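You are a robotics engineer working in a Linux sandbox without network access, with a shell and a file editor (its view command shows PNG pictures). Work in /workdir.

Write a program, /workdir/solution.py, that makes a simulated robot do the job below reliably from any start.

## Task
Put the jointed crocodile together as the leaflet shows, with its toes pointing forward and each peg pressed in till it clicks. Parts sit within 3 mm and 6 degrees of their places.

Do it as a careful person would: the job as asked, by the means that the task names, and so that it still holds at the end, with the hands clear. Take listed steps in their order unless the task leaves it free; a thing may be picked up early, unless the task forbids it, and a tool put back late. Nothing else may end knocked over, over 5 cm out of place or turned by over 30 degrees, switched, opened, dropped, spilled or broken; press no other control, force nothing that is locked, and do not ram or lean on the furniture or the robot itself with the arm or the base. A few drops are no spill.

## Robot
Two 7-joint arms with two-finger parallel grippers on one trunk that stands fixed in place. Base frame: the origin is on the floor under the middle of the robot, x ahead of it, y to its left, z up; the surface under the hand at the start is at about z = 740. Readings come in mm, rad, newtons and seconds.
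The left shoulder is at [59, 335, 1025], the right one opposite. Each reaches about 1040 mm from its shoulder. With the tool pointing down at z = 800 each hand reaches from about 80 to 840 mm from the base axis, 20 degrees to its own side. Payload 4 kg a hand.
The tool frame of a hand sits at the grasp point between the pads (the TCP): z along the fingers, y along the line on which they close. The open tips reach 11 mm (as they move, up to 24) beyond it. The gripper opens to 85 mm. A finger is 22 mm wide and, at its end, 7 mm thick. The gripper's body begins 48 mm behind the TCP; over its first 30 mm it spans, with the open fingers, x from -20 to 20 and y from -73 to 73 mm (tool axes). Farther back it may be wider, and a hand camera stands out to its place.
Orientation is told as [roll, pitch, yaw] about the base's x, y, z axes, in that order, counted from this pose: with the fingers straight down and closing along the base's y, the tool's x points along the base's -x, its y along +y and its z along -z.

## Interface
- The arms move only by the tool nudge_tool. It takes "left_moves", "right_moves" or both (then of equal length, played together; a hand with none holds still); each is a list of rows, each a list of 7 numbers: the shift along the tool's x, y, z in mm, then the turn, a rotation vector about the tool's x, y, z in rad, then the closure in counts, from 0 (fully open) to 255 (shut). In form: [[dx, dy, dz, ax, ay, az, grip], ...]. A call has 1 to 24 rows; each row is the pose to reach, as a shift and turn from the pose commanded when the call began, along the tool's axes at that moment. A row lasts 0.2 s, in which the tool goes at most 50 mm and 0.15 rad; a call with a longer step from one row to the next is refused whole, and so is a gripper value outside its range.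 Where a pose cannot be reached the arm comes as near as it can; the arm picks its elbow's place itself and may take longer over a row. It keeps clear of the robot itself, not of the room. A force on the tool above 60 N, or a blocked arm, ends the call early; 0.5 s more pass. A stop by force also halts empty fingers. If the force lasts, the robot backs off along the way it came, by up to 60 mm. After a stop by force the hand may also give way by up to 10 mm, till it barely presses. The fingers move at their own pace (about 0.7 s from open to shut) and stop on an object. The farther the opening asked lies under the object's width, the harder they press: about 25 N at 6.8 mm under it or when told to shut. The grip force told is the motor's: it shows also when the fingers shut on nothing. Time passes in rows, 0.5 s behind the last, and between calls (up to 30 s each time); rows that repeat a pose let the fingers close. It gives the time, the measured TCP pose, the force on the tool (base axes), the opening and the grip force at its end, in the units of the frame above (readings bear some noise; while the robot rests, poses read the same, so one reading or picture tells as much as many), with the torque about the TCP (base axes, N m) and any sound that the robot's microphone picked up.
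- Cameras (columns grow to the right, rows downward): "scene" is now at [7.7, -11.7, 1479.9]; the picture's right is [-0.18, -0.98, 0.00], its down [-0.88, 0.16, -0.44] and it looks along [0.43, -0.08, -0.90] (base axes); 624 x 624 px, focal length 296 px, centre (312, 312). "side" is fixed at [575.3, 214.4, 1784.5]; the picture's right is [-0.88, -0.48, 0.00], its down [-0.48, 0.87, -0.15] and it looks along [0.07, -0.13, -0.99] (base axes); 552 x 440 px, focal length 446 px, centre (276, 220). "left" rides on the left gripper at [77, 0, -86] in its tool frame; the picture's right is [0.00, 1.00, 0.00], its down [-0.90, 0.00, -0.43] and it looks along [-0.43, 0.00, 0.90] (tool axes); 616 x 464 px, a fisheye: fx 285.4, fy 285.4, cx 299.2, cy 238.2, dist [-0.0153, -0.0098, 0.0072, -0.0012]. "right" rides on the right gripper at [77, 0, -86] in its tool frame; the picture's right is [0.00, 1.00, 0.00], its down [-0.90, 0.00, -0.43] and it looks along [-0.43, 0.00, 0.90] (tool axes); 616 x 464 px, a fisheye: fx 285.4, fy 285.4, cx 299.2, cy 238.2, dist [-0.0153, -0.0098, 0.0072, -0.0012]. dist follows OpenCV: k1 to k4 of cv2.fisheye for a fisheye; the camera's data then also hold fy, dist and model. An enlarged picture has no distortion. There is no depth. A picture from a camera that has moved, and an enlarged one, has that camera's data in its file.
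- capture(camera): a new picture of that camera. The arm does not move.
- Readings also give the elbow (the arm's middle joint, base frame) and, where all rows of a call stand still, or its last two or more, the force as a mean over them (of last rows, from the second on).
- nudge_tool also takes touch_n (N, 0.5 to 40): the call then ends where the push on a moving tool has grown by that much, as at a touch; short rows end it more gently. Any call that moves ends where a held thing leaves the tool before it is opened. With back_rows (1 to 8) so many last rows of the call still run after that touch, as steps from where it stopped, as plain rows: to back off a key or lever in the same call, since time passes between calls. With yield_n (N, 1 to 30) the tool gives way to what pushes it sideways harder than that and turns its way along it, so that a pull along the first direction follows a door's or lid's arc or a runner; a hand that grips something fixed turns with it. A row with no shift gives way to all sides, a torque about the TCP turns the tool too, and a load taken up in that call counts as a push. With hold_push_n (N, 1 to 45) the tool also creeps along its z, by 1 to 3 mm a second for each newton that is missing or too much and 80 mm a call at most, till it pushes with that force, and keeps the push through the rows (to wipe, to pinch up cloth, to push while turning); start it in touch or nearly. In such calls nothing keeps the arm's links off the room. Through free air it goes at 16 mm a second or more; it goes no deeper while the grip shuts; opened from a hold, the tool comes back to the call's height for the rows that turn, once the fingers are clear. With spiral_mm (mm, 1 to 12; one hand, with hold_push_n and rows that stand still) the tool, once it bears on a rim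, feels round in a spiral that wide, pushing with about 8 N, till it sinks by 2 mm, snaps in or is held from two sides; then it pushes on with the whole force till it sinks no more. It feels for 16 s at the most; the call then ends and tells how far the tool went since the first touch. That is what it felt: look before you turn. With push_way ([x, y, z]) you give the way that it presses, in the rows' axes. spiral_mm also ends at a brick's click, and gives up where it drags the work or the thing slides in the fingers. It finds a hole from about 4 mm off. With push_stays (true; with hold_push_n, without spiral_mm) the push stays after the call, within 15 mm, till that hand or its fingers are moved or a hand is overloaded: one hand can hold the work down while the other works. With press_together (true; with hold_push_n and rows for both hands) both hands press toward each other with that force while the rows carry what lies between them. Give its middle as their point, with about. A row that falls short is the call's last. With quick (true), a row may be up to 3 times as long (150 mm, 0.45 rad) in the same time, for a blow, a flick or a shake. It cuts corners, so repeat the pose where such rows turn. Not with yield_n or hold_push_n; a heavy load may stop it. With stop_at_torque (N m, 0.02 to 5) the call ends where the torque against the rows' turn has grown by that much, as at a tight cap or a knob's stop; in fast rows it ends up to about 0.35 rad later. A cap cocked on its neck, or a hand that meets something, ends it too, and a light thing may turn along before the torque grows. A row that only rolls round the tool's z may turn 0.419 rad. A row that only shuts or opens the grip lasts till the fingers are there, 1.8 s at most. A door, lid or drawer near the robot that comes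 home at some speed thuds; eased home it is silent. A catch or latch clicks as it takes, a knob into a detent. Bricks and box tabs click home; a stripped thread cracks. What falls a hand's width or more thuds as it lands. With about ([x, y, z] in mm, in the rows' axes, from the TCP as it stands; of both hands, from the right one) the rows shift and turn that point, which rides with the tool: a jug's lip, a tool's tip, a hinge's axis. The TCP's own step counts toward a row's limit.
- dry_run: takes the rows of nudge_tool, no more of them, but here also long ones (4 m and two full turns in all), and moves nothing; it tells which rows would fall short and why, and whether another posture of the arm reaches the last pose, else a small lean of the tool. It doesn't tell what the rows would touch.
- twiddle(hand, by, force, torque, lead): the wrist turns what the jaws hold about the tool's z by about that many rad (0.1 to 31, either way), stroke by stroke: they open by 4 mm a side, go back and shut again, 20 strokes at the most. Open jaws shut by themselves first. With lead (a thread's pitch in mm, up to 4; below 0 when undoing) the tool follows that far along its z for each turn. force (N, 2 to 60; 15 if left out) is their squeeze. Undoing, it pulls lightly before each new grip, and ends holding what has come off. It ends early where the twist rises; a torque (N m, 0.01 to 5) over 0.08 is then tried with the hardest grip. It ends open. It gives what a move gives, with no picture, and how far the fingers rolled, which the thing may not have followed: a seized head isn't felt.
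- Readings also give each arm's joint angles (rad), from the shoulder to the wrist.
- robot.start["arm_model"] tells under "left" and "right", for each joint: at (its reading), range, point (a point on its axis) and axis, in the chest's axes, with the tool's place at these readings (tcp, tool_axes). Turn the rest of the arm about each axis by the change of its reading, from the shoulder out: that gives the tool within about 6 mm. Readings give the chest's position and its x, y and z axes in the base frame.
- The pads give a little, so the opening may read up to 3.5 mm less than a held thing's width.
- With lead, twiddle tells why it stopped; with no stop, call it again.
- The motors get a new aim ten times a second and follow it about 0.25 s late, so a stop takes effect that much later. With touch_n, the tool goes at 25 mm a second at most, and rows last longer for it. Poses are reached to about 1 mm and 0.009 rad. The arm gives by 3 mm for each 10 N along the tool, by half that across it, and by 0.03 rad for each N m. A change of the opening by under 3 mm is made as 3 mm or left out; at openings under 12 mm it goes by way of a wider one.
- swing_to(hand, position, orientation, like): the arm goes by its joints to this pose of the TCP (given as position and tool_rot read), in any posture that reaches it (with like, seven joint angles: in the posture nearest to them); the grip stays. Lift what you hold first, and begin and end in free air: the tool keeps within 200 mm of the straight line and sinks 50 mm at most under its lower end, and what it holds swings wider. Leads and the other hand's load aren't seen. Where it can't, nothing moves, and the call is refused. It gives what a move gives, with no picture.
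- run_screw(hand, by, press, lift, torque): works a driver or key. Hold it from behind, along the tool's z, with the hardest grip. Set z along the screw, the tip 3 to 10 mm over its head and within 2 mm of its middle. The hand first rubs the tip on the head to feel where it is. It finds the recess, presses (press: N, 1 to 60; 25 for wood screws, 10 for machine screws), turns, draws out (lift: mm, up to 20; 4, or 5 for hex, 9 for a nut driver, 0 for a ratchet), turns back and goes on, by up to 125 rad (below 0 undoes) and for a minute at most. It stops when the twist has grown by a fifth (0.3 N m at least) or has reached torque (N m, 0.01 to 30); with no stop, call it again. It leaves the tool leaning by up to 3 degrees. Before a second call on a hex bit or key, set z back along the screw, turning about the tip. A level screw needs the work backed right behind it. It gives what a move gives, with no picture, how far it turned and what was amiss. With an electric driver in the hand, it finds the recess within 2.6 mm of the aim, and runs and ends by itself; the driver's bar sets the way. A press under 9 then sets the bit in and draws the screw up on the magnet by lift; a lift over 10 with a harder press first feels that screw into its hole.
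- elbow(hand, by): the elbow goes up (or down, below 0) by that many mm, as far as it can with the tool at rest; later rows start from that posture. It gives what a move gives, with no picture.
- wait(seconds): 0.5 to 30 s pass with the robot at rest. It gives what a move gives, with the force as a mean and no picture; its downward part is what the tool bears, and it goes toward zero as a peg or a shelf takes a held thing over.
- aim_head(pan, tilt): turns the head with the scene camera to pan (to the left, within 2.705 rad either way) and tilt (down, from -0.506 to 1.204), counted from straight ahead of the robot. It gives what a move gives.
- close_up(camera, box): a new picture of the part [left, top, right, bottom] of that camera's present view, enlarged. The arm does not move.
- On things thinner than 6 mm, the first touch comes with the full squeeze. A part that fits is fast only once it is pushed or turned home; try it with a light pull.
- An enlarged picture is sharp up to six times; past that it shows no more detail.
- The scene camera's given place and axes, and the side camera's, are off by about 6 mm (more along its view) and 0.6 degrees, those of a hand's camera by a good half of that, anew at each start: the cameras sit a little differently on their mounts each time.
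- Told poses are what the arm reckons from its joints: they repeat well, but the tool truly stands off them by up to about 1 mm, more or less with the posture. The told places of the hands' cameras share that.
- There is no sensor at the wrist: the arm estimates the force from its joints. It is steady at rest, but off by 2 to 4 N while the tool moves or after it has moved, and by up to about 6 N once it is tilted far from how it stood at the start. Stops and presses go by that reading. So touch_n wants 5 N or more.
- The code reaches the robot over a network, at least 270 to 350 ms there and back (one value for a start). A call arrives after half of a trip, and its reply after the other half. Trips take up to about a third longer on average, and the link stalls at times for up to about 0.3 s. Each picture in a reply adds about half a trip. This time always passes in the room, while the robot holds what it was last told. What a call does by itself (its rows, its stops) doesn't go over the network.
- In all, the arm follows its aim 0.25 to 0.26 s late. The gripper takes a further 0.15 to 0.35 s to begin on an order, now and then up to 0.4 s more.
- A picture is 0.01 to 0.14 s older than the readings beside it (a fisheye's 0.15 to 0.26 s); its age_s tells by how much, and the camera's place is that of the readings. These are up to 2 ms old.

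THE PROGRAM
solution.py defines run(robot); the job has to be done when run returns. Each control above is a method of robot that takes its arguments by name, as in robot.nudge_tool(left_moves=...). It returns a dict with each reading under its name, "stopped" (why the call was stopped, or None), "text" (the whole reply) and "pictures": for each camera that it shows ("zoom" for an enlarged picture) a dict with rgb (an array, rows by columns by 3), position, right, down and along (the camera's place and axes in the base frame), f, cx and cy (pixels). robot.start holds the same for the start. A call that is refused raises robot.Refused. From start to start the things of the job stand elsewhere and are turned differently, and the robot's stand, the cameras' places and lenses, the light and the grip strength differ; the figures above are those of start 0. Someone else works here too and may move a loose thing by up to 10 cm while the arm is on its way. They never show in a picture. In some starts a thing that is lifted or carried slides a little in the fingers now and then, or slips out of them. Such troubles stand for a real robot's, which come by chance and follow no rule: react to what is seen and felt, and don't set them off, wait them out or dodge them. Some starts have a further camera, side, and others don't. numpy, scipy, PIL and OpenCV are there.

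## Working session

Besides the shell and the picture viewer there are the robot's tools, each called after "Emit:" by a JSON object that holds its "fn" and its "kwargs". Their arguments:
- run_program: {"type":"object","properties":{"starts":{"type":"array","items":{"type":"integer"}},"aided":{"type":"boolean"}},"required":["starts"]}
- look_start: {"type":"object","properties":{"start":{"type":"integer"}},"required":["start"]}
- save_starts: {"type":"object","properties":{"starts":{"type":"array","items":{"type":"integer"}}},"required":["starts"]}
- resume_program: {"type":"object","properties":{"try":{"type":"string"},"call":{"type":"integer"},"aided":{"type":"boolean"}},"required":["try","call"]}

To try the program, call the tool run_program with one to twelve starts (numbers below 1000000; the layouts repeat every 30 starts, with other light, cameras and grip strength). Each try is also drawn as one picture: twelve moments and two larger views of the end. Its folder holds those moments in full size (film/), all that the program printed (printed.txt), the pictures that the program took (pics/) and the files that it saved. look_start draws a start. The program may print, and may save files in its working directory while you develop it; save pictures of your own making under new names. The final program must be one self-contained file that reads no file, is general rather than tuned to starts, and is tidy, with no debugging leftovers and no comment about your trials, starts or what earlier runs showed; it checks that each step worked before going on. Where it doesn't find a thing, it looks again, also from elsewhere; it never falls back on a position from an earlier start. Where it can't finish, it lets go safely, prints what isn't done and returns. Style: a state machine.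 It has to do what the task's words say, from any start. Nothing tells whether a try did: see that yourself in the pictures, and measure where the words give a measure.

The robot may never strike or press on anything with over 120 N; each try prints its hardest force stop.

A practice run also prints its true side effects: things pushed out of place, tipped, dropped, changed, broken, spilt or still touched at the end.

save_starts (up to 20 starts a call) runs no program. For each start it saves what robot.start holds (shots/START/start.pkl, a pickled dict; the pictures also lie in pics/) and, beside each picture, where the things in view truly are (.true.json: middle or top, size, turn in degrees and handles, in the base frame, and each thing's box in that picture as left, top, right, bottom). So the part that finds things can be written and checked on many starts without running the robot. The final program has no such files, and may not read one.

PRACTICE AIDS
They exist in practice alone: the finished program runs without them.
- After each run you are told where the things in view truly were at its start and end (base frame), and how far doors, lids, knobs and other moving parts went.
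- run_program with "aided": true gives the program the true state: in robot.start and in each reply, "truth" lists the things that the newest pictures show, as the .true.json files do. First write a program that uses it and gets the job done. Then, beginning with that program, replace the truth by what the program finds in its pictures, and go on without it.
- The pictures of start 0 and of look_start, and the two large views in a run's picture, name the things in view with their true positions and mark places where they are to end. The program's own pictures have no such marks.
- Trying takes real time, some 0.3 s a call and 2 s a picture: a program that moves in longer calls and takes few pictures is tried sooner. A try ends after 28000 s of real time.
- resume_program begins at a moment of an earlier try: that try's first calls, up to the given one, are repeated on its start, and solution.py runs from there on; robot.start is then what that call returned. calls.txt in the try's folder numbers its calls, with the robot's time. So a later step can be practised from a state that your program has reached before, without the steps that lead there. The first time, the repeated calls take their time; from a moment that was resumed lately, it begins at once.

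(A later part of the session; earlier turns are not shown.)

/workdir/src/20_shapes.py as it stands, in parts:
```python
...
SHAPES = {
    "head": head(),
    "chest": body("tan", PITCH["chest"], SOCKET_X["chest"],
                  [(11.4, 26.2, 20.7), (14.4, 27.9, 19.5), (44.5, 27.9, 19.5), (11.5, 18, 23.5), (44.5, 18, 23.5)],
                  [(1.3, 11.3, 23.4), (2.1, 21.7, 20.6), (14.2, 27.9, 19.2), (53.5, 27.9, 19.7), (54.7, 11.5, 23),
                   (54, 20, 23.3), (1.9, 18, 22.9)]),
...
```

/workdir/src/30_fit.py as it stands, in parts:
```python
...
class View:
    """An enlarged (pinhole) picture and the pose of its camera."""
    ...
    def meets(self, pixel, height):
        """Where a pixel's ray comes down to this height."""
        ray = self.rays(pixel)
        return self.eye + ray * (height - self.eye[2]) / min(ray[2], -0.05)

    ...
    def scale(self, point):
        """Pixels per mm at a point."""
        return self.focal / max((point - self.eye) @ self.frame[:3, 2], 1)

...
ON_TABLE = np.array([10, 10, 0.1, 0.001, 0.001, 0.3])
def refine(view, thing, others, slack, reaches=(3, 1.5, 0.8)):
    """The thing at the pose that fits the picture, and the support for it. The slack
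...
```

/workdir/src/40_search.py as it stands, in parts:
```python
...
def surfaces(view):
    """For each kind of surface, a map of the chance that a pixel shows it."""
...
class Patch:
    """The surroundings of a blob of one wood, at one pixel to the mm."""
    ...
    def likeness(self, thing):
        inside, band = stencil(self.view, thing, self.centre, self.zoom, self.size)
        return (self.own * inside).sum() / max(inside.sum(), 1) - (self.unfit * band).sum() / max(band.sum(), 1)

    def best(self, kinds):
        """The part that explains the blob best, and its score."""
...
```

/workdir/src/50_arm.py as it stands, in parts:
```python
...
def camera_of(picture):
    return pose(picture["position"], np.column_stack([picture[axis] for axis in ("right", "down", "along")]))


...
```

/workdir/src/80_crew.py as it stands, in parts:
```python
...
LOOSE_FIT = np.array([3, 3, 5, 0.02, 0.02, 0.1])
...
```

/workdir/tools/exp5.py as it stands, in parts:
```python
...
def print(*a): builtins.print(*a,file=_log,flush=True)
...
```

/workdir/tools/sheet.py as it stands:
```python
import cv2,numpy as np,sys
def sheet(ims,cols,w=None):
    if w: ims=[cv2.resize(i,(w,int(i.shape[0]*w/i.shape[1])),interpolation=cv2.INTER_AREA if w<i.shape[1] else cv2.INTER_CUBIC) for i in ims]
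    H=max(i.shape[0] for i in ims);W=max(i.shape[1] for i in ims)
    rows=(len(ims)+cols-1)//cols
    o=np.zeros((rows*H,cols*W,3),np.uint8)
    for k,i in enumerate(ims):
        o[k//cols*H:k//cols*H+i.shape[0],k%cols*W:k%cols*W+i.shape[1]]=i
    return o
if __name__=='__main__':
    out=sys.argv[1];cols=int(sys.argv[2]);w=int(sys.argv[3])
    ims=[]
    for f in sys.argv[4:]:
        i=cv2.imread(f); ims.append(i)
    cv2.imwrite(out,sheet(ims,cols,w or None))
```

```bash
cd /workdir && cat src/90_* tools/log.py tools/dev.py tools/lib.py tools/build.sh
```

```text
# ---------------------------------------------------------------------------
# The job as a state machine
# ---------------------------------------------------------------------------

State = Enum("State", "SURVEY CALIBRATE PLAN MOVE_ASIDE PICK PLACE_HEAD JOIN PIN PRESS ADD_LEG INSPECT RECOVER "
                      "GIVE_UP DONE")
MOST_HITCHES_IN_A_ROW = 4
MOST_STEPS = 400


def near(frame, place, distance, degrees):
    off = inverse(place) @ frame
    return length(off[:3, 3]) < distance and abs(yaw_of(off)) < np.radians(degrees)


class Job:
    """Each state is a method of its name that gives the next state."""

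    def __init__(self, robot):
        self.rig = Rig(robot)
        self.bench = Bench()
        self.crew = Crew(self.rig, self.bench)
        self.camera = None
        self.calibrated = False
        self.site = None
        self.pegs = []
        self.pegs_home = 0
        self.wanted = []
        self.arm = None
        self.tried = Counter()
        self.progress = 0
        self.hitches = 0

    def run(self):
        state = State.SURVEY
        for _ in range(MOST_STEPS):
            try:
                state = getattr(self, state.name.lower())()
            except Hitch as hitch:
                print(f"{state.name}: {hitch}")
                self.hitches += 1
                state = State.RECOVER if self.hitches < MOST_HITCHES_IN_A_ROW else State.GIVE_UP
            if state is State.DONE:
                return
        self.give_up()

    # What has been done, as told by where the parts are

    def body(self):
        """The pieces that are in their places, from the head on."""
        pieces = []
        for kind in PIECES:
            piece = self.bench.part(kind)
            if piece is None or self.site is None:
                break
            if pieces:
                place, distance = flat(*hinge(pieces[-1]), yaw_of(self.site)), 4
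            else:
                place, distance = self.site, 12
            if not (0 < len(self.pegs) >= len(pieces) or near(piece.frame, place, distance, 5)):
                break
            pieces.append(piece)
        return pieces

    def sockets(self):
        """For each socket of the body: the piece, the kind of leg that it takes, and the leg in it if any."""
        pieces = [piece for piece in self.body() if piece.kind in SOCKET_X]
        return [(piece, kind, next((leg for leg in self.bench.parts
                                    if leg.kind == kind and near(leg.frame, socket(piece, kind), 3, 10)), None))
                for piece in pieces for kind in LEGS]

    def loose(self):
        placed = self.body() + self.pegs + [leg for _, _, leg in self.sockets() if leg]
        return [part for part in self.bench.parts if part not in placed]

    # The states

    def survey(self):
        """Checks the parts' places in an overview, and looks closer, at last with the hands, for what isn't seen."""
        bench = self.bench
        for arm in self.crew.arms:
            self.crew.park(arm)
        self.camera = self.camera or SceneCamera(self.rig)
        overview = self.camera.look((600, 0, TABLE_TOP), 560)
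        shares = surfaces(overview)
        lost = [part for part in bench.parts if part not in self.pegs and not in_place(overview, shares, part)]
        bench.parts = [part for part in bench.parts if part not in lost]
        bench.chart(overview, shares)
        spots = [part.middle for part in lost] + [spot for spot in TILES if bench.inland(spot) > -150]
        for spot in spots:
            if bench.missing():
                bench.collect(self.camera.look(spot, 185), spot, 170)
        bench.chart(overview, shares)
        for spot in spots:
            if bench.missing() and (arm := self.crew.hover(spot, 200)):
                bench.collect(arm.look(spot, 190), spot, 180)
        for peg, kind in zip(self.pegs, PIECES[1:]):
            if bench.part(kind):
                peg.frame = pinned(bench.part(kind))
        return State.PLAN if self.calibrated else State.CALIBRATE

    def calibrate(self):
        """Sets the hands' cameras right, and then the scene camera by what they measure."""
        if len(self.bench.parts) < 4:
            raise Hitch("too few parts are seen")
        for arm in self.crew.arms:
            if not arm.calibrated:
                self.crew.touch_table(arm)
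                self.crew.calibrate(arm)
        believed, true = [], []
        for part in sorted(self.bench.parts, key=lambda part: part.middle[1]):
            before = part.middle
            if part.kind != "peg" and (arm := self.crew.hover(before, 110)) and self.crew.sees(arm, part):
                believed.append(before)
                true.append(part.middle)
        if len(true) < 3:
            raise Hitch("the hands' cameras saw too few parts")
        self.camera.frame = true_camera(self.camera.frame, believed, true)
        self.calibrated = True
        return State.SURVEY

    def plan(self):
        """Chooses the next step, in the leaflet's order."""
        if self.site is None:
            self.site = best_site(self.bench, self.crew.arms)
        body = self.body()
        if body:
            self.site = body[0].frame
        empty = [kind for _, kind, leg in self.sockets() if not leg]
        progress = len(body) + self.pegs_home + len(self.sockets()) - len(empty)
        if progress > self.progress:
            self.progress, self.hitches = progress, 0
            self.tried.clear()
        if len(self.pegs) > self.pegs_home:
            return State.PRESS
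        if len(body) > len(self.pegs) + 1:
            kinds = ["peg"]
        else:
            kinds = PIECES[len(body):][:1] or empty
        if not kinds:
            return State.INSPECT
        self.wanted = [part for part in self.loose() if part.kind in kinds]
        if not self.wanted:
            raise Hitch(f"no loose {kinds[0]} is seen")
        site = Thing("site", self.site, SITE)
        in_the_way = [part for part in self.loose() if site.distance(part.skin).min() < 0]
        if len(in_the_way) == 1 and in_the_way[0] in self.wanted:
            self.wanted = in_the_way
        elif in_the_way:
            self.wanted = [part for part in in_the_way if part not in self.wanted] or in_the_way
            return State.MOVE_ASIDE
        return State.PICK

    def take(self, grasps_of, most):
        """Picks up the wanted part that is easiest to take, unless that costs more than this."""
        choices = [(*best_grasp(self.bench, self.crew.arms, part, grasps_of(part.kind), self.tried), part)
                   for part in self.wanted]
        cost, arm, grasp, part = min(choices, key=lambda choice: choice[0])
        if cost > most:
            return None
        self.tried[arm.side, grasp.name] += 1
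        self.crew.pick(arm, part, grasp)
        self.arm = arm
        return part

    def move_aside(self):
        """Brings a part that is in the way, far off or hemmed in to a free spot."""
        part = self.take(all_grasps, 60)
        if not part:
            raise Hitch(f"the {self.wanted[0].kind} can't be reached")
        self.crew.set_down(self.arm, free_spot(self.bench, self.site, self.arm))
        self.tried = Counter({key: count for key, count in self.tried.items() if key[1][0] != part.kind})
        return State.SURVEY

    def pick(self):
        part = self.take(lambda kind: [Grasp(kind)], 7)
        if not part:
            return State.MOVE_ASIDE
        return {"head": State.PLACE_HEAD, "peg": State.PIN}.get(part.kind, State.ADD_LEG if part.kind in LEGS else State.JOIN)

    def place_head(self):
        self.crew.set_down(self.arm, self.arm.placing(self.site))
        if not self.body():
            raise Hitch("the head isn't at its place")
        return State.SURVEY

    def join(self):
        piece = self.arm.load
        self.crew.join(self.arm, self.bench.part(PIECES[PIECES.index(piece.kind) - 1]), yaw_of(self.site))
        if piece not in self.body():
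            raise Hitch(f"the {piece.kind}'s hole isn't over the one below")
        return State.SURVEY

    def pin(self):
        peg, piece, clicks = self.arm.load, self.bench.part(PIECES[len(self.pegs) + 1]), self.rig.clicks
        self.arm = self.crew.hand_over(self.arm)
        self.crew.insert(self.arm, piece)
        self.pegs.append(peg)
        self.pegs_home += self.rig.clicks > clicks
        self.crew.rise(self.arm)
        self.crew.locate(self.arm, piece, self.bench.part(PIECES[len(self.pegs) - 1]))
        return State.SURVEY

    def press(self):
        piece = self.bench.part(PIECES[len(self.pegs)])
        arm = piece and self.crew.hover(piece.frame[:3, 3], 95)
        if not arm:
            raise Hitch("the peg that stands out can't be reached")
        self.crew.locate(arm, piece)
        if not self.crew.press(arm, piece):
            raise Hitch(f"the peg in the {piece.kind} didn't click")
        self.pegs_home += 1
        return State.SURVEY

    def add_leg(self):
        leg = self.arm.load
        self.crew.add_leg(self.arm, next(piece for piece, kind, seated in self.sockets() if kind == leg.kind and not seated))
        if leg in self.loose():
            raise Hitch(f"the {leg.kind} isn't in its socket")
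        return State.SURVEY

    def inspect(self):
        for arm in self.crew.arms:
            self.crew.park(arm)
        print("The crocodile is put together.")
        return State.DONE

    def recover(self):
        """Sets down what the hands still hold, and starts afresh from a survey."""
        for arm in sorted(self.crew.arms, key=lambda arm: arm.load is not None):
            if arm.load:
                self.crew.rise(arm)
                self.crew.set_down(arm, free_spot(self.bench, self.site, arm))
            elif not arm.parked:
                arm.release(FINGER_ROOM)
                self.crew.park(arm)
        return State.SURVEY

    def give_up(self):
        print("Not done.")
        return State.DONE


def run(robot):
    Job(robot).run()
# ---- dev logging (not part of the final program)
import time as _time, traceback as _tb
_L=open('log.txt','w',buffering=1); _S={'n':0,'t0':_time.time(),'view':None,'job':None,'truth':{}}
def log(*a): print(f"[{_S['n']:4d} {float(_S['job'].rig.readings['t']) if _S['job'] else 0:6.0f}]",*a,file=_L)
def _wrap(cls,name,after=None,before=None):
    f=getattr(cls,name)
    def g(self,*a,**k):
        c=before(self,*a,**k) if before else None
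        r=f(self,*a,**k)
        if after: after(self,r,c,*a,**k)
        return r
    setattr(cls,name,g)
def _do(self,r,c,control,**k):
    _S['n']+=1
    h=[l for l in r['text'].split('\n') if l.startswith('heard') or 'out of reach' in l]
    st=r.get('stopped')
    if h or (st and 'as much as was asked' not in st): log('   !',control,(st or '')[:200],[x[:200] for x in h])
    if control=='swing_to': log('   swing_to',k['hand'])
    if 'truth' in r: _S['truth']=r['truth']
_wrap(Rig,'do',_do)
def _look(self,r,c,*a): _S['view']=r
_wrap(Arm,'look',_look); _wrap(SceneCamera,'look',_look)
def snap(name):
    v=_S['view']
    if v is not None:
        overlay(v,[p for p in _S['job'].bench.parts if v.holds(v.project(p.middle),-150)],f"{_S['n']} {name}"); log('   picture',_n[0])
_refine=refine
def refine(view,thing,others,slack,reaches=(3,1.5,.8)):
    f,s=_refine(view,thing,others,slack,reaches); _S['support']=s; return f,s
def _meas(self,r,c,view,part):
    d=show(inverse(c)@part.frame); log(f"   measure {part.kind} {r} s={_S['support']:.2f} d={d[[0,1,5]]}")
    if _S['support']<.65: snap('measure '+part.kind)
_wrap(Bench,'measure',_meas,lambda s,v,p:p.frame)
def _cl0(self,arm,view):
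    f,s=_refine(view,arm.load,self.bench.beside(arm.load,60),np.array([3,3,3,.08,.08,.08]),(4,2,.8))
    return arm.load.frame,show(inverse(arm.load.frame)@f.frame),s
def _cl(self,r,c,arm,view):
    log(f"   load {arm.load.kind} s={_S['support']:.2f} d={show(inverse(c[0])@arm.load.frame)} free={c[1]} {c[2]:.2f}")
    if _S['support']<.65: snap('load')
_wrap(Crew,'check_load',_cl,_cl0)
_wrap(Arm,'feel',lambda s,r,c,way,force=6: log(f"   feel {s.side} {np.round(way,1)} {force}N left {r:.1f}",*( ['load z',round(s.load.frame[2,3]-740,1)] if s.load else [])))
_wrap(Arm,'squeeze',lambda s,r,c,w: log(f"   squeeze {w} -> {s.gap} force {s.reading('gripper_force')}"))
_wrap(Crew,'pick',None,lambda s,arm,part,g: log(f"  pick {arm.side} {g.name} effort {g.effort:.1f} at {show(part.frame)[[0,1,5]]} stretch {length(arm.stretch(part.frame@g.tool)):.0f} crowd {crowding(s.bench,part.frame@g.tool,g.opening,part):.1f}"))
_wrap(Crew,'set_down',lambda s,r,c,arm,tool: log('  joints',arm.reading('joint angles')),lambda s,arm,tool: log(f"  set_down at {show(tool@arm.grip)[[0,1,5]]}"))
_wrap(Crew,'touch_table',lambda s,r,c,arm: log('  table',arm.side,round(arm.height_error,2)))
_hand_eye=hand_eye
def hand_eye(s,t):
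    f,d=_hand_eye(s,t); log('  hand_eye',t.kind,len(s),show(f),round(d,2)); return f,d
_true_camera=true_camera
def true_camera(c,b,t):
    f=_true_camera(c,b,t); r=length(np.cross(unit(apply(inverse(c),b)),apply(inverse(f),t))); log('  scene fix',show(inverse(c)@f),r.round(1)); return f
_wrap(Bench,'collect',lambda s,r,c,v,spot,rad: log(f"   collect {np.round(spot[:2])} +{[(p.kind,*p.middle[:2].round().tolist()) for p in s.parts[c:]] if c>5 else len(s.parts)-c} missing {dict(s.missing()) if len(s.parts)>9 else '..'}"),lambda s,*a:len(s.parts))
def report(job):
    b=job.body()
    if b: log('  body',[show(inverse(b[0].frame@pose((STATION[p.kind],0,0)))@p.frame)[[0,1,5]].round(1).tolist() for p in b[1:]],'legs',[show(inverse(socket(p,k))@l.frame)[[0,1,5]].round(1).tolist() for p,k,l in job.sockets() if l])
def _state(name):
    f=getattr(Job,name)
    def g(self):
        _S['job']=self
        if name!='plan': log(name.upper(),f"(real {_time.time()-_S['t0']:.0f})")
        try: r=f(self)
        except Hitch as h: log('HITCH',h); snap('hitch'); raise
        except Exception: log(_tb.format_exc()); raise
        if name in('join','pin','add_leg','inspect','straighten'): report(self)
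        if name in('survey',): pickle.dump({k:v for k,v in dict(parts=[(p.kind,p.frame) for p in self.bench.parts],site=self.site,pegs=[self.bench.parts.index(p) for p in self.pegs],home=self.pegs_home,cam=self.camera.frame,mounts=[a.mount for a in self.crew.arms],errors=[a.height_error for a in self.crew.arms]).items()},open(f"state{_S['n']:04d}.pkl",'wb'))
        return r
    setattr(Job,name,g)
for _s in State:
    if _s is not State.DONE: _state(_s.name.lower())
# ---- dev helpers
import pickle
np.set_printoptions(precision=2,suppress=True,linewidth=200)
KINDS={'crocodile head':'head','chest piece':'chest','hip piece':'hip','upper tail piece':'upper tail','tail tip':'tail tip','right leg':'right leg','left leg':'left leg','hinge peg':'peg'}
def true_things(truth):
    out=[]
    for t in truth:
        k=KINDS.get(t['name'])
        if not k: continue
        if k=='peg': F=flat(*t['centre'][:2],740,np.radians(t['yaw']+180))@pose(-SHAPES[k].middle*[1,1,0])
        else:
            F=flat(*t['centre'][:2],740,np.radians(t['yaw']))@pose(-SHAPES[k].middle*[1,1,0])
        out.append(Thing(k,F))
    return out
_n=[0]
def overlay(view,things,name=''):
    im=view.image.astype(np.uint8)[...,::-1].copy()
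    for t in things:
        pts,_,_=outline(view,t,[o for o in things if o is not t])
        for u in view.project(apply(t.frame,pts)): cv2.circle(im,tuple((u*16).round().astype(int)),14,(255,255,0),-1,cv2.LINE_AA,4)
    cv2.putText(im,name,(5,20),0,.6,(0,255,255),2)
    _n[0]+=1; cv2.imwrite(f'ov{_n[0]:03d}.jpg',im); return im
def show(F): return np.r_[F[:3,3],np.degrees(turn_of(F))].round(2)
import sys,glob,json,pickle,time,os
sys.path.insert(0,'/workdir/tools')
from sheet import sheet
for f in sorted(glob.glob('/workdir/src/*.py'))+['/workdir/tools/dev.py']: exec(compile(open(f).read(),f,'exec'))
STARTS=(0,2,5,7,11,14,18,19,23,27)
def survey_of(n): return pickle.load(open(f'/workdir/runs/018_start{n}/survey.pkl','rb'))
def truth_of(n):
    seen=[]
    for f in sorted(glob.glob(f'/workdir/shots/{n%30}/pics/*.true.json')):
        for t in json.load(open(f))['things']:
            if not any(t['name']==s['name'] and t['centre']==s['centre'] for s in seen): seen.append(t)
    return true_things(seen)
def draw(view,things,name='',gamma=1):
    im=(255*(view.image/255)**gamma).astype(np.uint8)[...,::-1].copy()
    for t in things:
        pts,_,_=outline(view,t,[o for o in things if o is not t])
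        for u in view.project(apply(t.frame,pts)): cv2.circle(im,tuple((u*16).round().astype(int)),12,(255,255,0),-1,cv2.LINE_AA,4)
    cv2.putText(im,name,(5,20),0,.6,(0,255,255),2); return im
#!/bin/bash
# build.sh [tail.py ...]: sources (+ dev tails) -> solution.py
cd /workdir
cat src/*.py "$@" > solution.py
python3 -m py_compile solution.py && wc -l solution.py
```

```bash
cd /workdir/runs && for n in 0 2 5 18 19; do echo "== $n"; grep -E "body \[|HITCH|!" 020_start$n/log.txt | grep -v "heard: snap'\]$" | cut -c1-220; done
```

```text
== 0
[ 179    329]   body [[0.9, -0.2, 0.2]] legs []
[ 221    410]   body [[0.7, 0.0, -1.5]] legs []
[ 281    520]   body [[0.1, 0.0, -4.0], [0.3, -4.1, -0.0]] legs []
[ 321    594]   body [[-4.9, -0.2, -4.6], [-5.3, -4.2, -0.6]] legs []
[ 385    711]   body [[0.6, -0.3, -3.6], [0.7, -4.0, 0.3], [1.6, -3.8, -0.5]] legs []
[ 428    795]   body [[0.6, -0.3, -3.6], [2.4, -3.2, -0.2], [3.0, -3.8, -0.7]] legs []
[ 468    869]   body [[0.6, -0.3, -3.6], [7.0, -6.7, -4.0], [7.1, -10.8, -4.3], [6.8, -14.2, 0.1]] legs []
[ 529    985]   body [[0.6, -0.3, -3.6], [7.0, -6.7, -4.0], [6.7, -11.0, -4.1], [6.5, -14.7, 0.2]] legs []
[ 553   1029]   body [[6.8, -1.0, -6.4], [7.0, -6.7, -4.0], [6.7, -11.0, -4.1], [6.5, -14.7, 0.2]] legs [[-0.6, -0.7, 0.0]]
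[ 576   1067]   body [[6.2, -0.9, -6.2], [7.0, -6.7, -4.0], [6.7, -11.0, -4.1], [6.5, -14.7, 0.2]] legs [[0.0, 0.6, -0.5], [-0.1, -0.9, -0.2]]
[ 618   1141]   body [[6.2, -0.9, -6.2], [7.2, -6.0, -4.6], [6.7, -11.0, -4.1], [6.5, -14.7, 0.2]] legs [[0.0, 0.6, -0.5], [-0.1, -0.9, -0.2], [0.4, 0.3, -1.2]]
[ 689   1249]   body [[7.6, -1.2, -5.6], [6.3, -6.2, -4.1], [6.7, -11.0, -4.1], [6.5, -14.7, 0.2]] legs [[-1.1, 0.4, -1.1], [-1.7, -1.0, -0.8], [0.4, 0.4, 0.3], [1.1, 0.4, -1.7]]
[ 706   1273]   body [[7.2, -1.6, -5.5], [6.3, -6.2, -4.1], [6.7, -11.0, -4.1], [6.5, -14.7, 0.2]] legs [[-0.8, 0.8, -1.2], [-1.4, -0.6, -0.9], [0.4, 0.4, 0.3], [1.1, 0.4, -1.7]]
== 2
[  38     74] HITCH the right hand didn't feel the table where it should be
[ 163    300]   body [[0.8, 0.3, 0.3]] legs []
[ 200    372]   body [[1.1, 0.0, -0.4]] legs []
[ 231    423]   body [[1.0, 1.0, -0.4], [0.4, 0.6, 0.0]] legs []
[ 270    501]   body [[0.0, -1.4, 0.5], [0.1, -0.5, 0.6]] legs []
[ 332    616]   body [[11.7, -5.8, 0.7], [11.4, -5.0, 1.0], [12.0, -3.9, -0.1]] legs []
[ 360    676] HITCH the peg missed its hole
[ 368    689] HITCH the peg isn't where it was
[ 414    774] HITCH the fingers met something on their way down to the peg
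[ 474    891]   body [[11.6, -5.7, 2.5], [10.1, -3.4, 1.4], [10.4, -2.2, -2.3]] legs []
[ 504    940]   body [[0.3, -0.2, 6.8], [-1.5, 6.2, 5.7], [-1.3, 12.6, 1.8], [-0.9, 14.5, -0.0]] legs []
[ 570   1068]   body [[0.4, -0.2, 6.8], [-1.4, 6.2, 5.6], [-2.5, 11.7, 3.4], [-2.0, 14.9, -1.4]] legs []
[ 607   1134]   body [[0.8, 0.3, 5.1], [-0.0, 6.5, 5.8], [-1.1, 12.2, 3.5], [-1.3, 15.8, -1.6]] legs [[-0.3, -0.5, -0.9]]
[ 631   1176]   body [[0.9, 0.3, 5.6], [1.4, 6.0, 5.4], [-1.0, 11.8, 3.3], [-1.2, 15.2, -1.8]] legs [[-0.6, -0.9, -1.5], [0.1, -0.0, 1.1]]
[ 669   1230]   body [[-0.1, 0.7, 5.5], [1.3, 5.9, 5.4], [-1.1, 11.7, 3.3], [-1.3, 15.1, -1.8]] legs [[-0.4, 0.4, -0.2], [0.3, -1.5, -1.5], [0.1, -0.0, 1.1]]
[ 746   1345]   body [[0.2, -0.2, 5.5], [-0.1, 6.2, 5.8], [-1.2, 11.4, 3.2], [-1.4, 14.8, -1.9]] legs [[-0.6, 1.2, -0.3], [-0.0, -0.7, -1.6], [0.1, 0.9, 0.6], [1.2, -0.8, 0.7]]
[ 765   1373]   body [[0.3, 0.1, 5.6], [-0.2, 6.1, 5.7], [-1.2, 11.3, 3.2], [-1.4, 14.6, -2.0]] legs [[-0.8, 0.9, -0.4], [-0.2, -1.0, -1.7], [0.1, 0.9, 0.6], [1.2, -0.8, 0.7]]
== 5
[ 196    371]   body [[-0.7, -0.4, 0.4]] legs []
[ 235    450]   body [[-0.1, -0.2, -1.1]] legs []
[ 250    485] HITCH the peg in the chest didn't click
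[ 273    529] HITCH the hip isn't where it was
[ 303    580]   body [[-0.1, 0.3, -0.4], [0.3, -0.2, -0.3]] legs []
[ 346    666]   body [[0.1, 0.7, 0.4], [-0.1, 0.7, -1.0]] legs []
[ 395    761]   body [[0.2, 0.2, 0.3], [0.6, 0.5, -1.5], [1.0, -0.6, -0.2]] legs []
[ 435    846]   body [[0.2, 0.1, 0.3], [1.4, 0.2, -0.9], [1.8, -0.7, 0.3]] legs []
[ 480    929]   body [[0.2, -0.1, -0.4], [0.6, -0.1, -1.0], [0.6, -1.4, 0.9], [-0.4, -0.4, 0.2]] legs []
[ 544   1062]   body [[0.2, -0.0, -0.4], [0.6, -0.0, -0.9], [-0.6, -1.3, 2.5], [-0.8, 0.4, 1.2]] legs []
[ 584   1134]   body [[0.6, -0.8, -0.6], [0.4, 0.0, -1.2], [1.1, -1.0, 2.5], [0.5, 0.2, 0.8]] legs [[-0.4, 0.2, 0.0]]
[ 609   1179]   body [[0.4, -0.2, -0.3], [1.1, -1.1, -1.9], [1.0, -1.6, 2.4], [0.4, -0.4, 0.6]] legs [[-0.4, -0.9, -0.5], [-0.4, 0.4, 1.7]]
[ 648   1237]   body [[0.4, 0.6, -0.8], [1.1, -1.1, -1.9], [1.0, -1.6, 2.4], [0.4, -0.5, 0.6]] legs [[-0.4, 0.2, -1.0], [-0.2, -1.4, -0.0], [-0.4, 0.4, 1.7]]
[ 728   1357]   body [[0.4, -0.5, -0.4], [-0.4, -0.0, -1.1], [1.0, -1.6, 2.4], [0.4, -0.4, 0.6]] legs [[-0.3, 1.2, -1.4], [-0.4, -0.5, -0.4], [0.7, 0.5, 0.3], [0.9, -0.9, 0.9]]
[ 747   1385]   body [[0.5, -0.4, -0.5], [-0.4, -0.0, -1.2], [1.0, -1.6, 2.4], [0.4, -0.5, 0.6]] legs [[-0.4, 1.1, -1.3], [-0.5, -0.5, -0.3], [0.7, 0.5, 0.3], [0.9, -0.9, 0.9]]
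== 18
[ 114    231] HITCH the head isn't where it was
[ 164    317]   body [[0.0, 0.1, 0.0]] legs []
[ 205    398]   body [[0.6, 0.2, 0.5]] legs []
[ 238    456]   body [[0.6, 0.2, -0.2], [0.6, 0.4, -0.1]] legs []
[ 252    484]    ! nudge_tool stopped in row 8 (left hand): the held thing left the tool; the commanded pose is now the measured one []
[ 252    484] HITCH the peg left the left hand
[ 295    567]   body [[-0.1, 0.3, 0.7], [0.2, 0.8, -0.4]] legs []
[ 349    661]   body [[0.2, 0.2, 1.0], [-0.2, 1.2, -0.2], [0.4, 1.6, 0.1]] legs []
[ 390    746]   body [[0.2, 0.2, 1.0], [-1.3, 2.8, -0.6], [-0.9, 2.3, 0.1]] legs []
[ 431    825]   body [[-0.0, 0.1, 2.0], [-0.7, 2.7, -0.6], [-0.4, 2.9, 0.2], [-0.3, 3.4, 0.2]] legs []
[ 475    918]   body [[-0.1, 0.0, 2.0], [-0.8, 2.0, 0.8], [-2.1, 3.3, 0.2], [-1.5, 3.4, 0.2]] legs []
[ 503    964]   body [[-0.1, 0.7, 2.0], [-0.6, 2.0, 1.0], [-2.0, 3.3, 0.2], [-1.5, 3.4, 0.2]] legs [[-0.1, -0.0, -1.8]]
[ 527   1006]   body [[-1.3, 0.3, 2.1], [-0.7, 1.2, 0.7], [-2.1, 2.2, -0.2], [-1.6, 2.0, -0.1]] legs [[-0.0, -0.3, 1.4], [1.0, -0.4, -2.2]]
[ 568   1067]   body [[0.1, 0.9, 2.4], [-0.3, 1.1, 0.0], [-1.8, 2.6, -0.0], [-1.3, 2.5, -0.0]] legs [[-1.1, -0.8, 1.2], [-0.3, -0.8, -2.3], [0.5, -1.3, -2.1]]
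[ 649   1184]   body [[-0.0, 0.5, 1.5], [0.1, 1.9, -0.5], [-2.0, 2.5, -0.1], [-1.5, 2.4, -0.0]] legs [[-1.5, 0.0, 2.1], [-0.1, -0.0, -1.5], [0.7, 0.5, -0.5], [0.0, -1.9, -1.6]]
[ 672   1220]   body [[-0.2, 1.0, 1.5], [0.1, 1.9, -0.5], [-2.0, 2.5, -0.1], [-1.5, 2.4, -0.0]] legs [[-1.4, -0.5, 2.0], [0.0, -0.6, -1.5], [0.7, 0.5, -0.5], [0.0, -1.9, -1.6]]
== 19
[ 132    259] HITCH the chest has slid in the fingers
[ 168    317]   body [[0.2, -0.4, -0.2]] legs []
[ 181    346]    ! nudge_tool stopped in row 4 (right hand): the held thing left the tool; the commanded pose is now the measured one []
[ 181    346] HITCH the peg left the right hand
[ 224    432]   body [[0.2, -0.3, -0.1]] legs []
[ 265    517] HITCH swing_to was refused: it found no way there; nothing moved
[ 291    567]   body [[-0.9, -2.2, 0.0], [-0.8, -2.4, 0.0]] legs []
[ 334    653]   body [[-2.8, -1.7, -0.3], [-1.5, -2.3, 0.4]] legs []
[ 362    704]   body [[-2.8, -1.7, -0.3], [-2.1, -2.4, 0.2], [-1.1, -2.7, -0.0]] legs []
[ 405    784]   body [[-2.8, -1.7, -0.3], [-3.1, -3.1, 0.9], [-2.3, -2.1, -0.1]] legs []
[ 445    860]   body [[-2.8, -1.7, -0.3], [-2.0, -0.7, 4.3], [-1.8, 4.7, 3.3], [-1.8, 7.6, 0.0]] legs []
[ 508    983]   body [[-2.8, -1.7, -0.3], [-2.0, -0.7, 4.3], [-1.3, 4.4, 2.3], [-1.3, 6.7, 0.0]] legs []
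[ 545   1054]   body [[-2.1, 0.0, 0.3], [-2.0, -0.7, 4.3], [-1.3, 4.4, 2.3], [-1.5, 5.4, 0.4]] legs [[0.0, -0.4, -0.2]]
[ 568   1100]   body [[-2.1, 0.0, 0.3], [-2.9, -0.3, 4.7], [-1.3, 4.4, 2.3], [-1.5, 5.4, 0.4]] legs [[0.0, -0.4, -0.2], [0.5, -0.7, 0.8]]
[ 592   1139]   body [[-3.0, -2.0, 0.5], [-2.9, -0.3, 4.7], [-1.3, 4.4, 2.3], [-1.5, 5.4, 0.4]] legs [[0.3, 0.9, -1.3], [0.9, 1.6, -0.4], [0.5, -0.7, 0.8]]
[ 605   1164]    ! nudge_tool stopped in row 1 (left hand): the held thing left the tool; the commanded pose is now the measured one []
[ 605   1164] HITCH the right leg left the left hand
[ 635   1214]   body [[-3.0, -2.0, 0.5], [-2.3, -1.4, 5.3], [-1.3, 4.4, 2.3], [-1.5, 5.4, 0.4]] legs [[0.3, 0.9, -1.3], [0.9, 1.6, -0.4], [-0.2, 0.0, -3.0], [-0.1, 0.2, 0.2]]
[ 637   1220]   body [[-3.0, -2.0, 0.5], [-2.3, -1.4, 5.3], [-1.3, 4.4, 2.3], [-1.5, 5.4, 0.4]] legs [[0.3, 0.9, -1.3], [0.9, 1.6, -0.4], [-0.2, 0.0, -3.0], [-0.1, 0.2, 0.2]]
```

```bash
cd /workdir/runs && echo == 14; sed -n 1,200p 020_start14/log.txt | grep -vE "measure|feel|joints" | cut -c1-170 | head -60; echo == 27; cat 020_start27/log.txt | cut -c1-170 | head -70
```

```text
== 14
[   0      0] SURVEY (real 0)
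[   8     17]    collect [ 620. -120.] +6 missing ..
[   9     17]    collect [620. 120.] +[('left leg', 655.0, 96.0), ('hip', 559.0, 177.0), ('left leg', 658.0, 228.0), ('peg', 554.0, 72.0)] missing {'chest': 1, 'upper tai
[  10     17]    collect [ 620. -360.] +[] missing {'chest': 1, 'upper tail': 1, 'peg': 1}
[  11     17]    collect [620. 360.] +[] missing {'chest': 1, 'upper tail': 1, 'peg': 1}
[  12     17]    collect [ 370. -120.] +[('peg', 453.0, -15.0)] missing {'chest': 1, 'upper tail': 1}
[  13     17]    collect [370. 120.] +[('chest', 428.0, 85.0)] missing {'upper tail': 1}
[  14     17]    collect [ 370. -360.] +[] missing {'upper tail': 1}
[  15     17]    collect [ 870. -120.] +[] missing {'upper tail': 1}
[  16     17]    collect [870. 120.] +[('upper tail', 802.0, 49.0)] missing {}
[  16     17] CALIBRATE (real 26)
[  21     40]   table left 0.32
[  32     58]   hand_eye chest 5 [-1.6  -2.95  1.77  0.87  0.09 -0.11] 0.27
[  38     75]   table right -0.08
[  49     93]   hand_eye tail tip 5 [-2.69  1.65  4.74  0.23 -0.44 -0.09] 0.21
[  68    127]   scene fix [ 3.36 -1.4   4.38  0.08  0.16  0.2 ] [0.3 0.7 0.1 0.6 0.3 0.6 0.6 0.4 0.5]
[  68    127] SURVEY (real 103)
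[  71    132]    collect [ 663. -208.] +[('peg', 665.0, -214.0), ('peg', 565.0, -183.0)] missing {'peg': 2}
[  72    132]    collect [ 563. -177.] +[] missing {'peg': 2}
[  73    132]    collect [554.  72.] +[('peg', 457.0, -20.0), ('peg', 557.0, 66.0)] missing {}
[  73    132] MOVE_ASIDE (real 110)
[  73    132]   pick right ('peg', 0, 0, 0) effort 0.0 at [452.72 -18.7  161.34] stretch 515 crowd 0.0
[  80    152]    squeeze 6 -> 5.9 force 26.8
[  82    154]   set_down at [364.16 -98.66 160.8 ]
[  90    167] SURVEY (real 134)
[  93    174] MOVE_ASIDE (real 139)
[  93    174]   pick left ('peg', 0, 0, 0) effort 0.0 at [560.68  63.9  -25.94] stretch 559 crowd 0.0
[ 101    191]    squeeze 6 -> 5.9 force 27.1
[ 103    193]   set_down at [539.57  90.19 -26.56]
[ 109    204] SURVEY (real 159)
[ 111    208] MOVE_ASIDE (real 162)
[ 111    208]   pick right ('right leg', 0, 0, 0) effort 0.0 at [546.79 -43.01  13.65] stretch 581 crowd 0.0
[ 119    224]    squeeze 39 -> 39.2 force 29.0
[ 121    226]   set_down at [508.14 102.98  13.65]
[ 129    240] SURVEY (real 183)
[ 131    248]    swing_to right
[ 132    248] MOVE_ASIDE (real 188)
[ 132    248]   pick right ('tail tip', 0, 0, 0) effort 0.0 at [ 649.05 -121.61  147.7 ] stretch 609 crowd 0.0
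[ 140    264]    squeeze 28 -> 27.5 force 29.0
[ 142    266]   set_down at [ 642.52 -194.12  147.34]
[ 149    278] SURVEY (real 207)
[ 151    282] PICK (real 209)
[ 151    282] MOVE_ASIDE (real 209)
[ 151    282]   pick right ('head', 1, 0, 0) effort 0.5 at [761.1  -38.89   0.44] stretch 693 crowd 0.0
[ 158    299]    squeeze 25 -> 24.8 force 28.6
[ 160    302]   set_down at [ 734.6  -135.96    0.05]
[ 166    313] SURVEY (real 230)
[ 169    321] PICK (real 236)
[ 169    321] MOVE_ASIDE (real 236)
[ 169    321]   pick right ('head', 1, 0, 0) effort 0.5 at [ 733.71 -135.97   -0.05] stretch 631 crowd 0.0
[ 177    338]    squeeze 25 -> 24.8 force 28.5
[ 179    340]   set_down at [ 734.6  -136.06   -0.08]
[ 187    352] SURVEY (real 258)
[ 192    371] PICK (real 268)
[ 192    371] MOVE_ASIDE (real 268)
[ 192    371]   pick right ('head', 1, 0, 0) effort 0.5 at [ 734.28 -136.68   -0.15] stretch 632 crowd 0.0
[ 200    388]    squeeze 25 -> 24.8 force 28.6
[ 202    391]   set_down at [ 734.54 -134.02    2.67]
[ 210    403] SURVEY (real 292)
[ 215    421] PICK (real 304)
== 27
[   0      0] SURVEY (real 0)
[   8     17]    collect [ 620. -120.] +6 missing ..
[   9     17]    collect [620. 120.] +[('chest', 512.0, 95.0), ('upper tail', 620.0, 246.0), ('right leg', 737.0, 49.0), ('head', 654.0, 125.0)] missing {'hip': 1, 'tail 
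[  10     17]    collect [ 620. -360.] +[] missing {'hip': 1, 'tail tip': 1, 'peg': 1}
[  11     17]    collect [620. 360.] +[] missing {'hip': 1, 'tail tip': 1, 'peg': 1}
[  12     17]    collect [ 370. -120.] +[('hip', 468.0, -5.0), ('tail tip', 365.0, 30.0)] missing {'peg': 1}
[  13     17]    collect [370. 120.] +[('peg', 394.0, 158.0)] missing {}
[  13     17] CALIBRATE (real 23)
[  17     38]    feel left [ -0.   -0.  -34.7] 6N left 14.4
[  18     40]   table left -0.88
[  29     58] HITCH the left camera lost sight of the tail tip
[  29     58]    picture 1
[  29     58] RECOVER (real 44)
[  31     64] SURVEY (real 47)
[  33     64]    collect [365.  30.] +[('tail tip', 314.0, -33.0)] missing {}
[  33     64] CALIBRATE (real 49)
[  37     78]    feel left [ -0.   -0.  -36.1] 6N left 14.8
[  38     80]   table left -0.98
[  49     99] HITCH the left camera lost sight of the tail tip
[  49     99]    picture 2
[  49     99] RECOVER (real 72)
[  52    109]    swing_to left
[  52    109] SURVEY (real 76)
[  53    109] CALIBRATE (real 77)
[  57    122]    feel left [ -0.   -0.  -34.9] 6N left 15.1
[  58    124]   table left -0.98
[  69    142] HITCH the left camera lost sight of the tail tip
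[  69    142]    picture 3
[  69    142] RECOVER (real 105)
[  72    152]    swing_to left
[  72    152] SURVEY (real 110)
[  73    152] CALIBRATE (real 111)
[  77    166]    feel left [ -0.   -0.  -35.6] 6N left 15.3
[  78    167]   table left -1.08
[  89    186] HITCH the left camera lost sight of the tail tip
[  89    186]    picture 4
[  89    186] GIVE_UP (real 134)
```

```bash
cd /workdir/runs/020_start27 && ls pics | head -40; ls pics | wc -l; cd /workdir; python3 tools/sheet.py view/a.png 5 320 $(ls runs/020_start27/pics/*zoom.png | sed -n '8,22p'); grep -E "HITCH|collect|!" runs/020_start11/log.txt | tail -22 | cut -c1-200
```

```text
000_left.json
000_left.png
000_right.json
000_right.png
000_scene.json
000_scene.png
000_side.json
000_side.png
008_scene.json
008_scene.png
009_zoom.json
009_zoom.png
010_zoom.json
010_zoom.png
011_zoom.json
011_zoom.png
012_zoom.json
012_zoom.png
014_zoom.json
014_zoom.png
015_zoom.json
015_zoom.png
016_zoom.json
016_zoom.png
027_zoom.json
027_zoom.png
029_zoom.json
029_zoom.png
032_zoom.json
032_zoom.png
034_zoom.json
034_zoom.png
037_zoom.json
037_zoom.png
041_zoom.json
041_zoom.png
042_zoom.json
042_zoom.png
053_zoom.json
053_zoom.png
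72
[ 839   1454]    collect [ 620. -120.] +[] missing {'chest': 1}
[ 840   1454]    collect [620. 120.] +[] missing {'chest': 1}
[ 841   1454]    collect [ 620. -360.] +[] missing {'chest': 1}
[ 842   1454]    collect [620. 360.] +[] missing {'chest': 1}
[ 843   1454]    collect [ 370. -120.] +[] missing {'chest': 1}
[ 844   1454]    collect [370. 120.] +[] missing {'chest': 1}
[ 845   1454]    collect [ 370. -360.] +[] missing {'chest': 1}
[ 846   1454]    collect [370. 360.] +[] missing {'chest': 1}
[ 847   1454]    collect [ 870. -120.] +[] missing {'chest': 1}
[ 848   1454]    collect [870. 120.] +[] missing {'chest': 1}
[ 849   1454]    collect [ 870. -360.] +[] missing {'chest': 1}
[ 850   1454]    collect [870. 360.] +[] missing {'chest': 1}
[ 852   1468]    collect [627.  -3.] +[] missing {'chest': 1}
[ 854   1471]    collect [ 620. -120.] +[] missing {'chest': 1}
[ 857   1478]    collect [620. 120.] +[] missing {'chest': 1}
[ 860   1485]    collect [ 620. -360.] +[] missing {'chest': 1}
[ 863   1492]    collect [620. 360.] +[] missing {'chest': 1}
[ 865   1497]    collect [ 370. -120.] +[] missing {'chest': 1}
[ 867   1500]    collect [370. 120.] +[] missing {'chest': 1}
[ 871   1509]    collect [ 370. -360.] +[] missing {'chest': 1}
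[ 874   1514]    collect [370. 360.] +[] missing {'chest': 1}
[ 874   1514] HITCH no loose chest is seen
```

View /workdir/view/a.png

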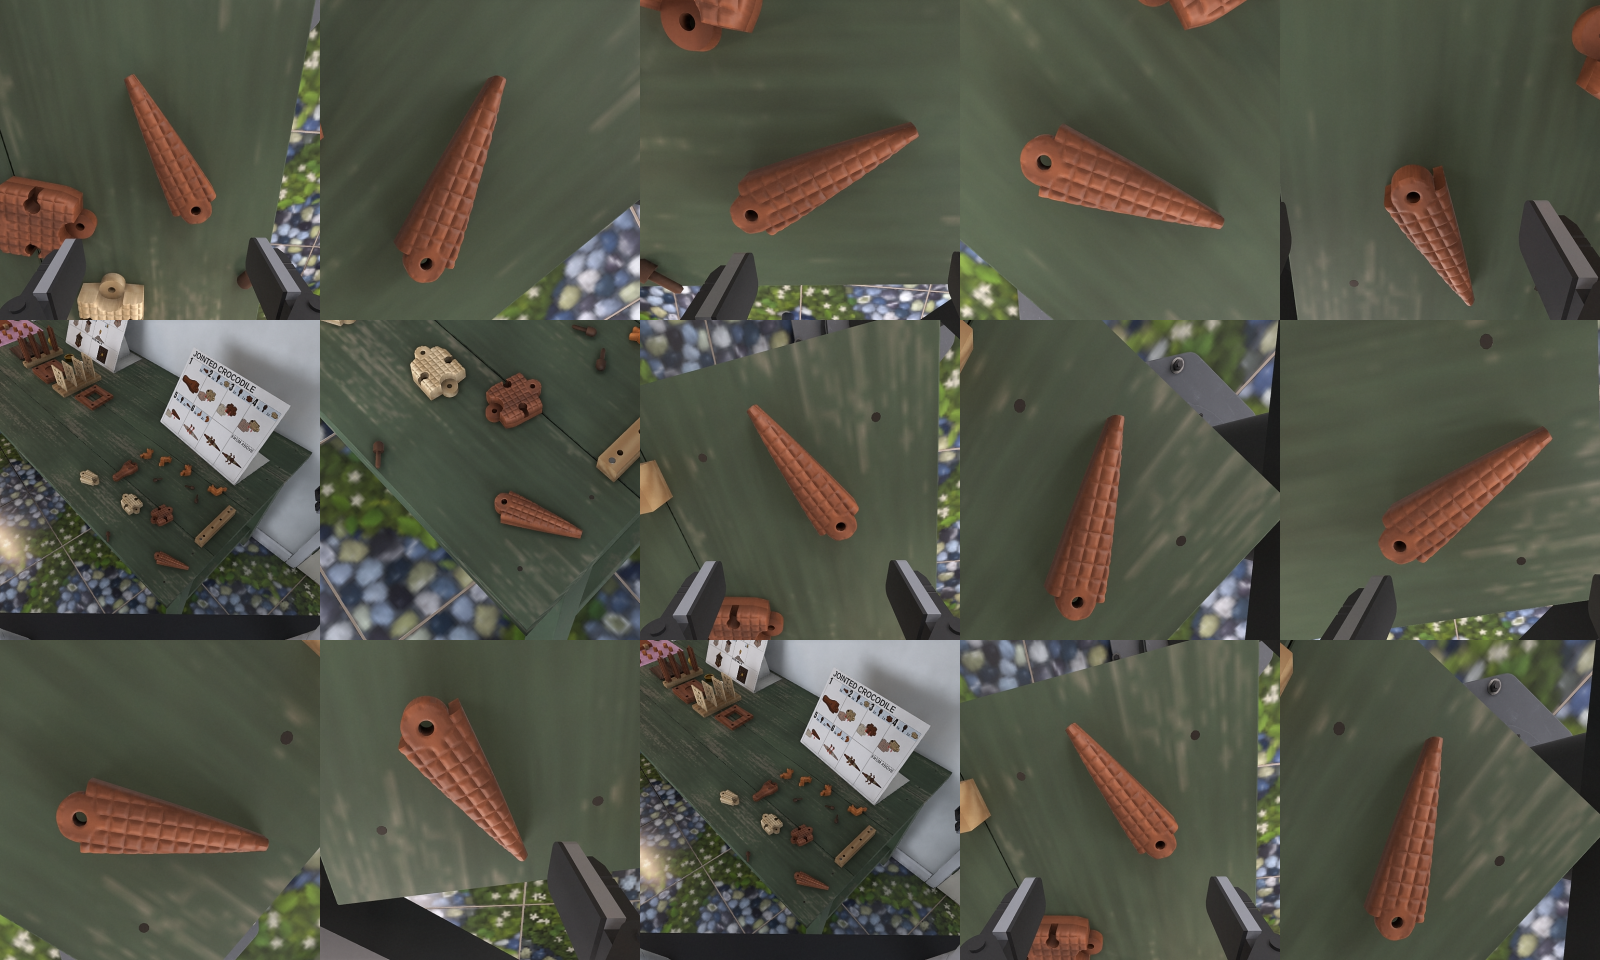

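```bash
cd /workdir && cat runs/020_start27/pics/027_zoom.json | head -c 700; echo; cat >> tools/lib.py <<'EOF'
from PIL import Image
def pic(path):
    d=json.load(open(path[:-4]+'.json')); d=d.get('camera',d) if isinstance(d.get('camera'),dict) else d
    d['rgb']=np.array(Image.open(path).convert('RGB')); return d
def view_of(path,fix=np.eye(4)):
    p=pic(path); return View(p,camera_of(p)@fix)
EOF
cat > tools/t11.py <<'EOF'
exec(open('/workdir/tools/lib.py').read())
for f in sorted(glob.glob('/workdir/runs/020_start27/pics/*zoom.png'))[7:20]:
    v=view_of(f)
    if v.eye[2]>1200: continue
    sh=surfaces(v)
    blobs=np.uint8(sh['red']>.5)
    n,l,b,c=cv2.connectedComponentsWithStats(blobs)
    k=1+b[1:,-1].argmax() if n>1 else 0
    spot=v.meets(c[k],750); s=v.scale(spot)
    r=SHAPES['tail tip'].radius
    patch=Patch(v,sh,'red',c[k],spot,1.2*r+12+.4*max(b[k,2:4])/s)
    sc,t=patch.best(['tail tip'])
    print(f[-12:],'area',round(b[k,-1]/(s*r)**2,2),'score',round(sc,2),t and (round(patch.likeness(t),2),refine(v,t,[],ON_TABLE)[1],refine(v,t,[],LOOSE_FIT)[1]),spot.round())
EOF
python3 tools/t11.py
```

```text
{"position": [324.4, -8.2, 903.0], "right": [-0.6848, 0.7287, 0.0023], "down": [0.6569, 0.6161, 0.4347], "along": [0.3153, 0.2992, -0.9006], "f": 478.2, "cx": 312.4, "cy": 378.9, "age_s": 0.211}
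027_zoom.png area 1.0 score 0.36 (np.float32(0.35), np.float64(0.35119047619047616), np.float64(0.391812865497076)) [448. -10. 750.]
029_zoom.png area 0.72 score 0.6 (np.float32(0.66), np.float64(0.492), np.float64(0.9959839357429718)) [354.  30. 750.]
032_zoom.png area 0.66 score 0.55 (np.float32(0.63), np.float64(0.4224137931034483), np.float64(0.991304347826087)) [351.  30. 750.]
034_zoom.png area 0.68 score 0.62 (np.float32(0.71), np.float64(0.5327510917030568), np.float64(0.9347826086956522)) [352.  31. 750.]
037_zoom.png area 0.45 score 0.56 (np.float32(0.61), np.float64(0.4682926829268293), np.float64(0.961352657004831)) [323.  -9. 750.]
053_zoom.png area 0.71 score 0.6 (np.float32(0.73), np.float64(0.4291845493562232), np.float64(0.9914163090128756)) [305. -33. 750.]
055_zoom.png area 0.71 score 0.59 (np.float32(0.65), np.float64(0.49193548387096775), np.float64(0.9959514170040485)) [303. -32. 750.]
058_zoom.png area 0.65 score 0.54 (np.float32(0.63), np.float64(0.42424242424242425), np.float64(0.987012987012987)) [300. -32. 750.]
060_zoom.png area 0.68 score 0.63 (np.float32(0.7), np.float64(0.5108225108225108), np.float64(1.0)) [301. -32. 750.]
063_zoom.png area 0.53 score 0.57 (np.float32(0.65), np.float64(0.4470046082949309), np.float64(0.9862385321100917)) [306. -27. 750.]
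```

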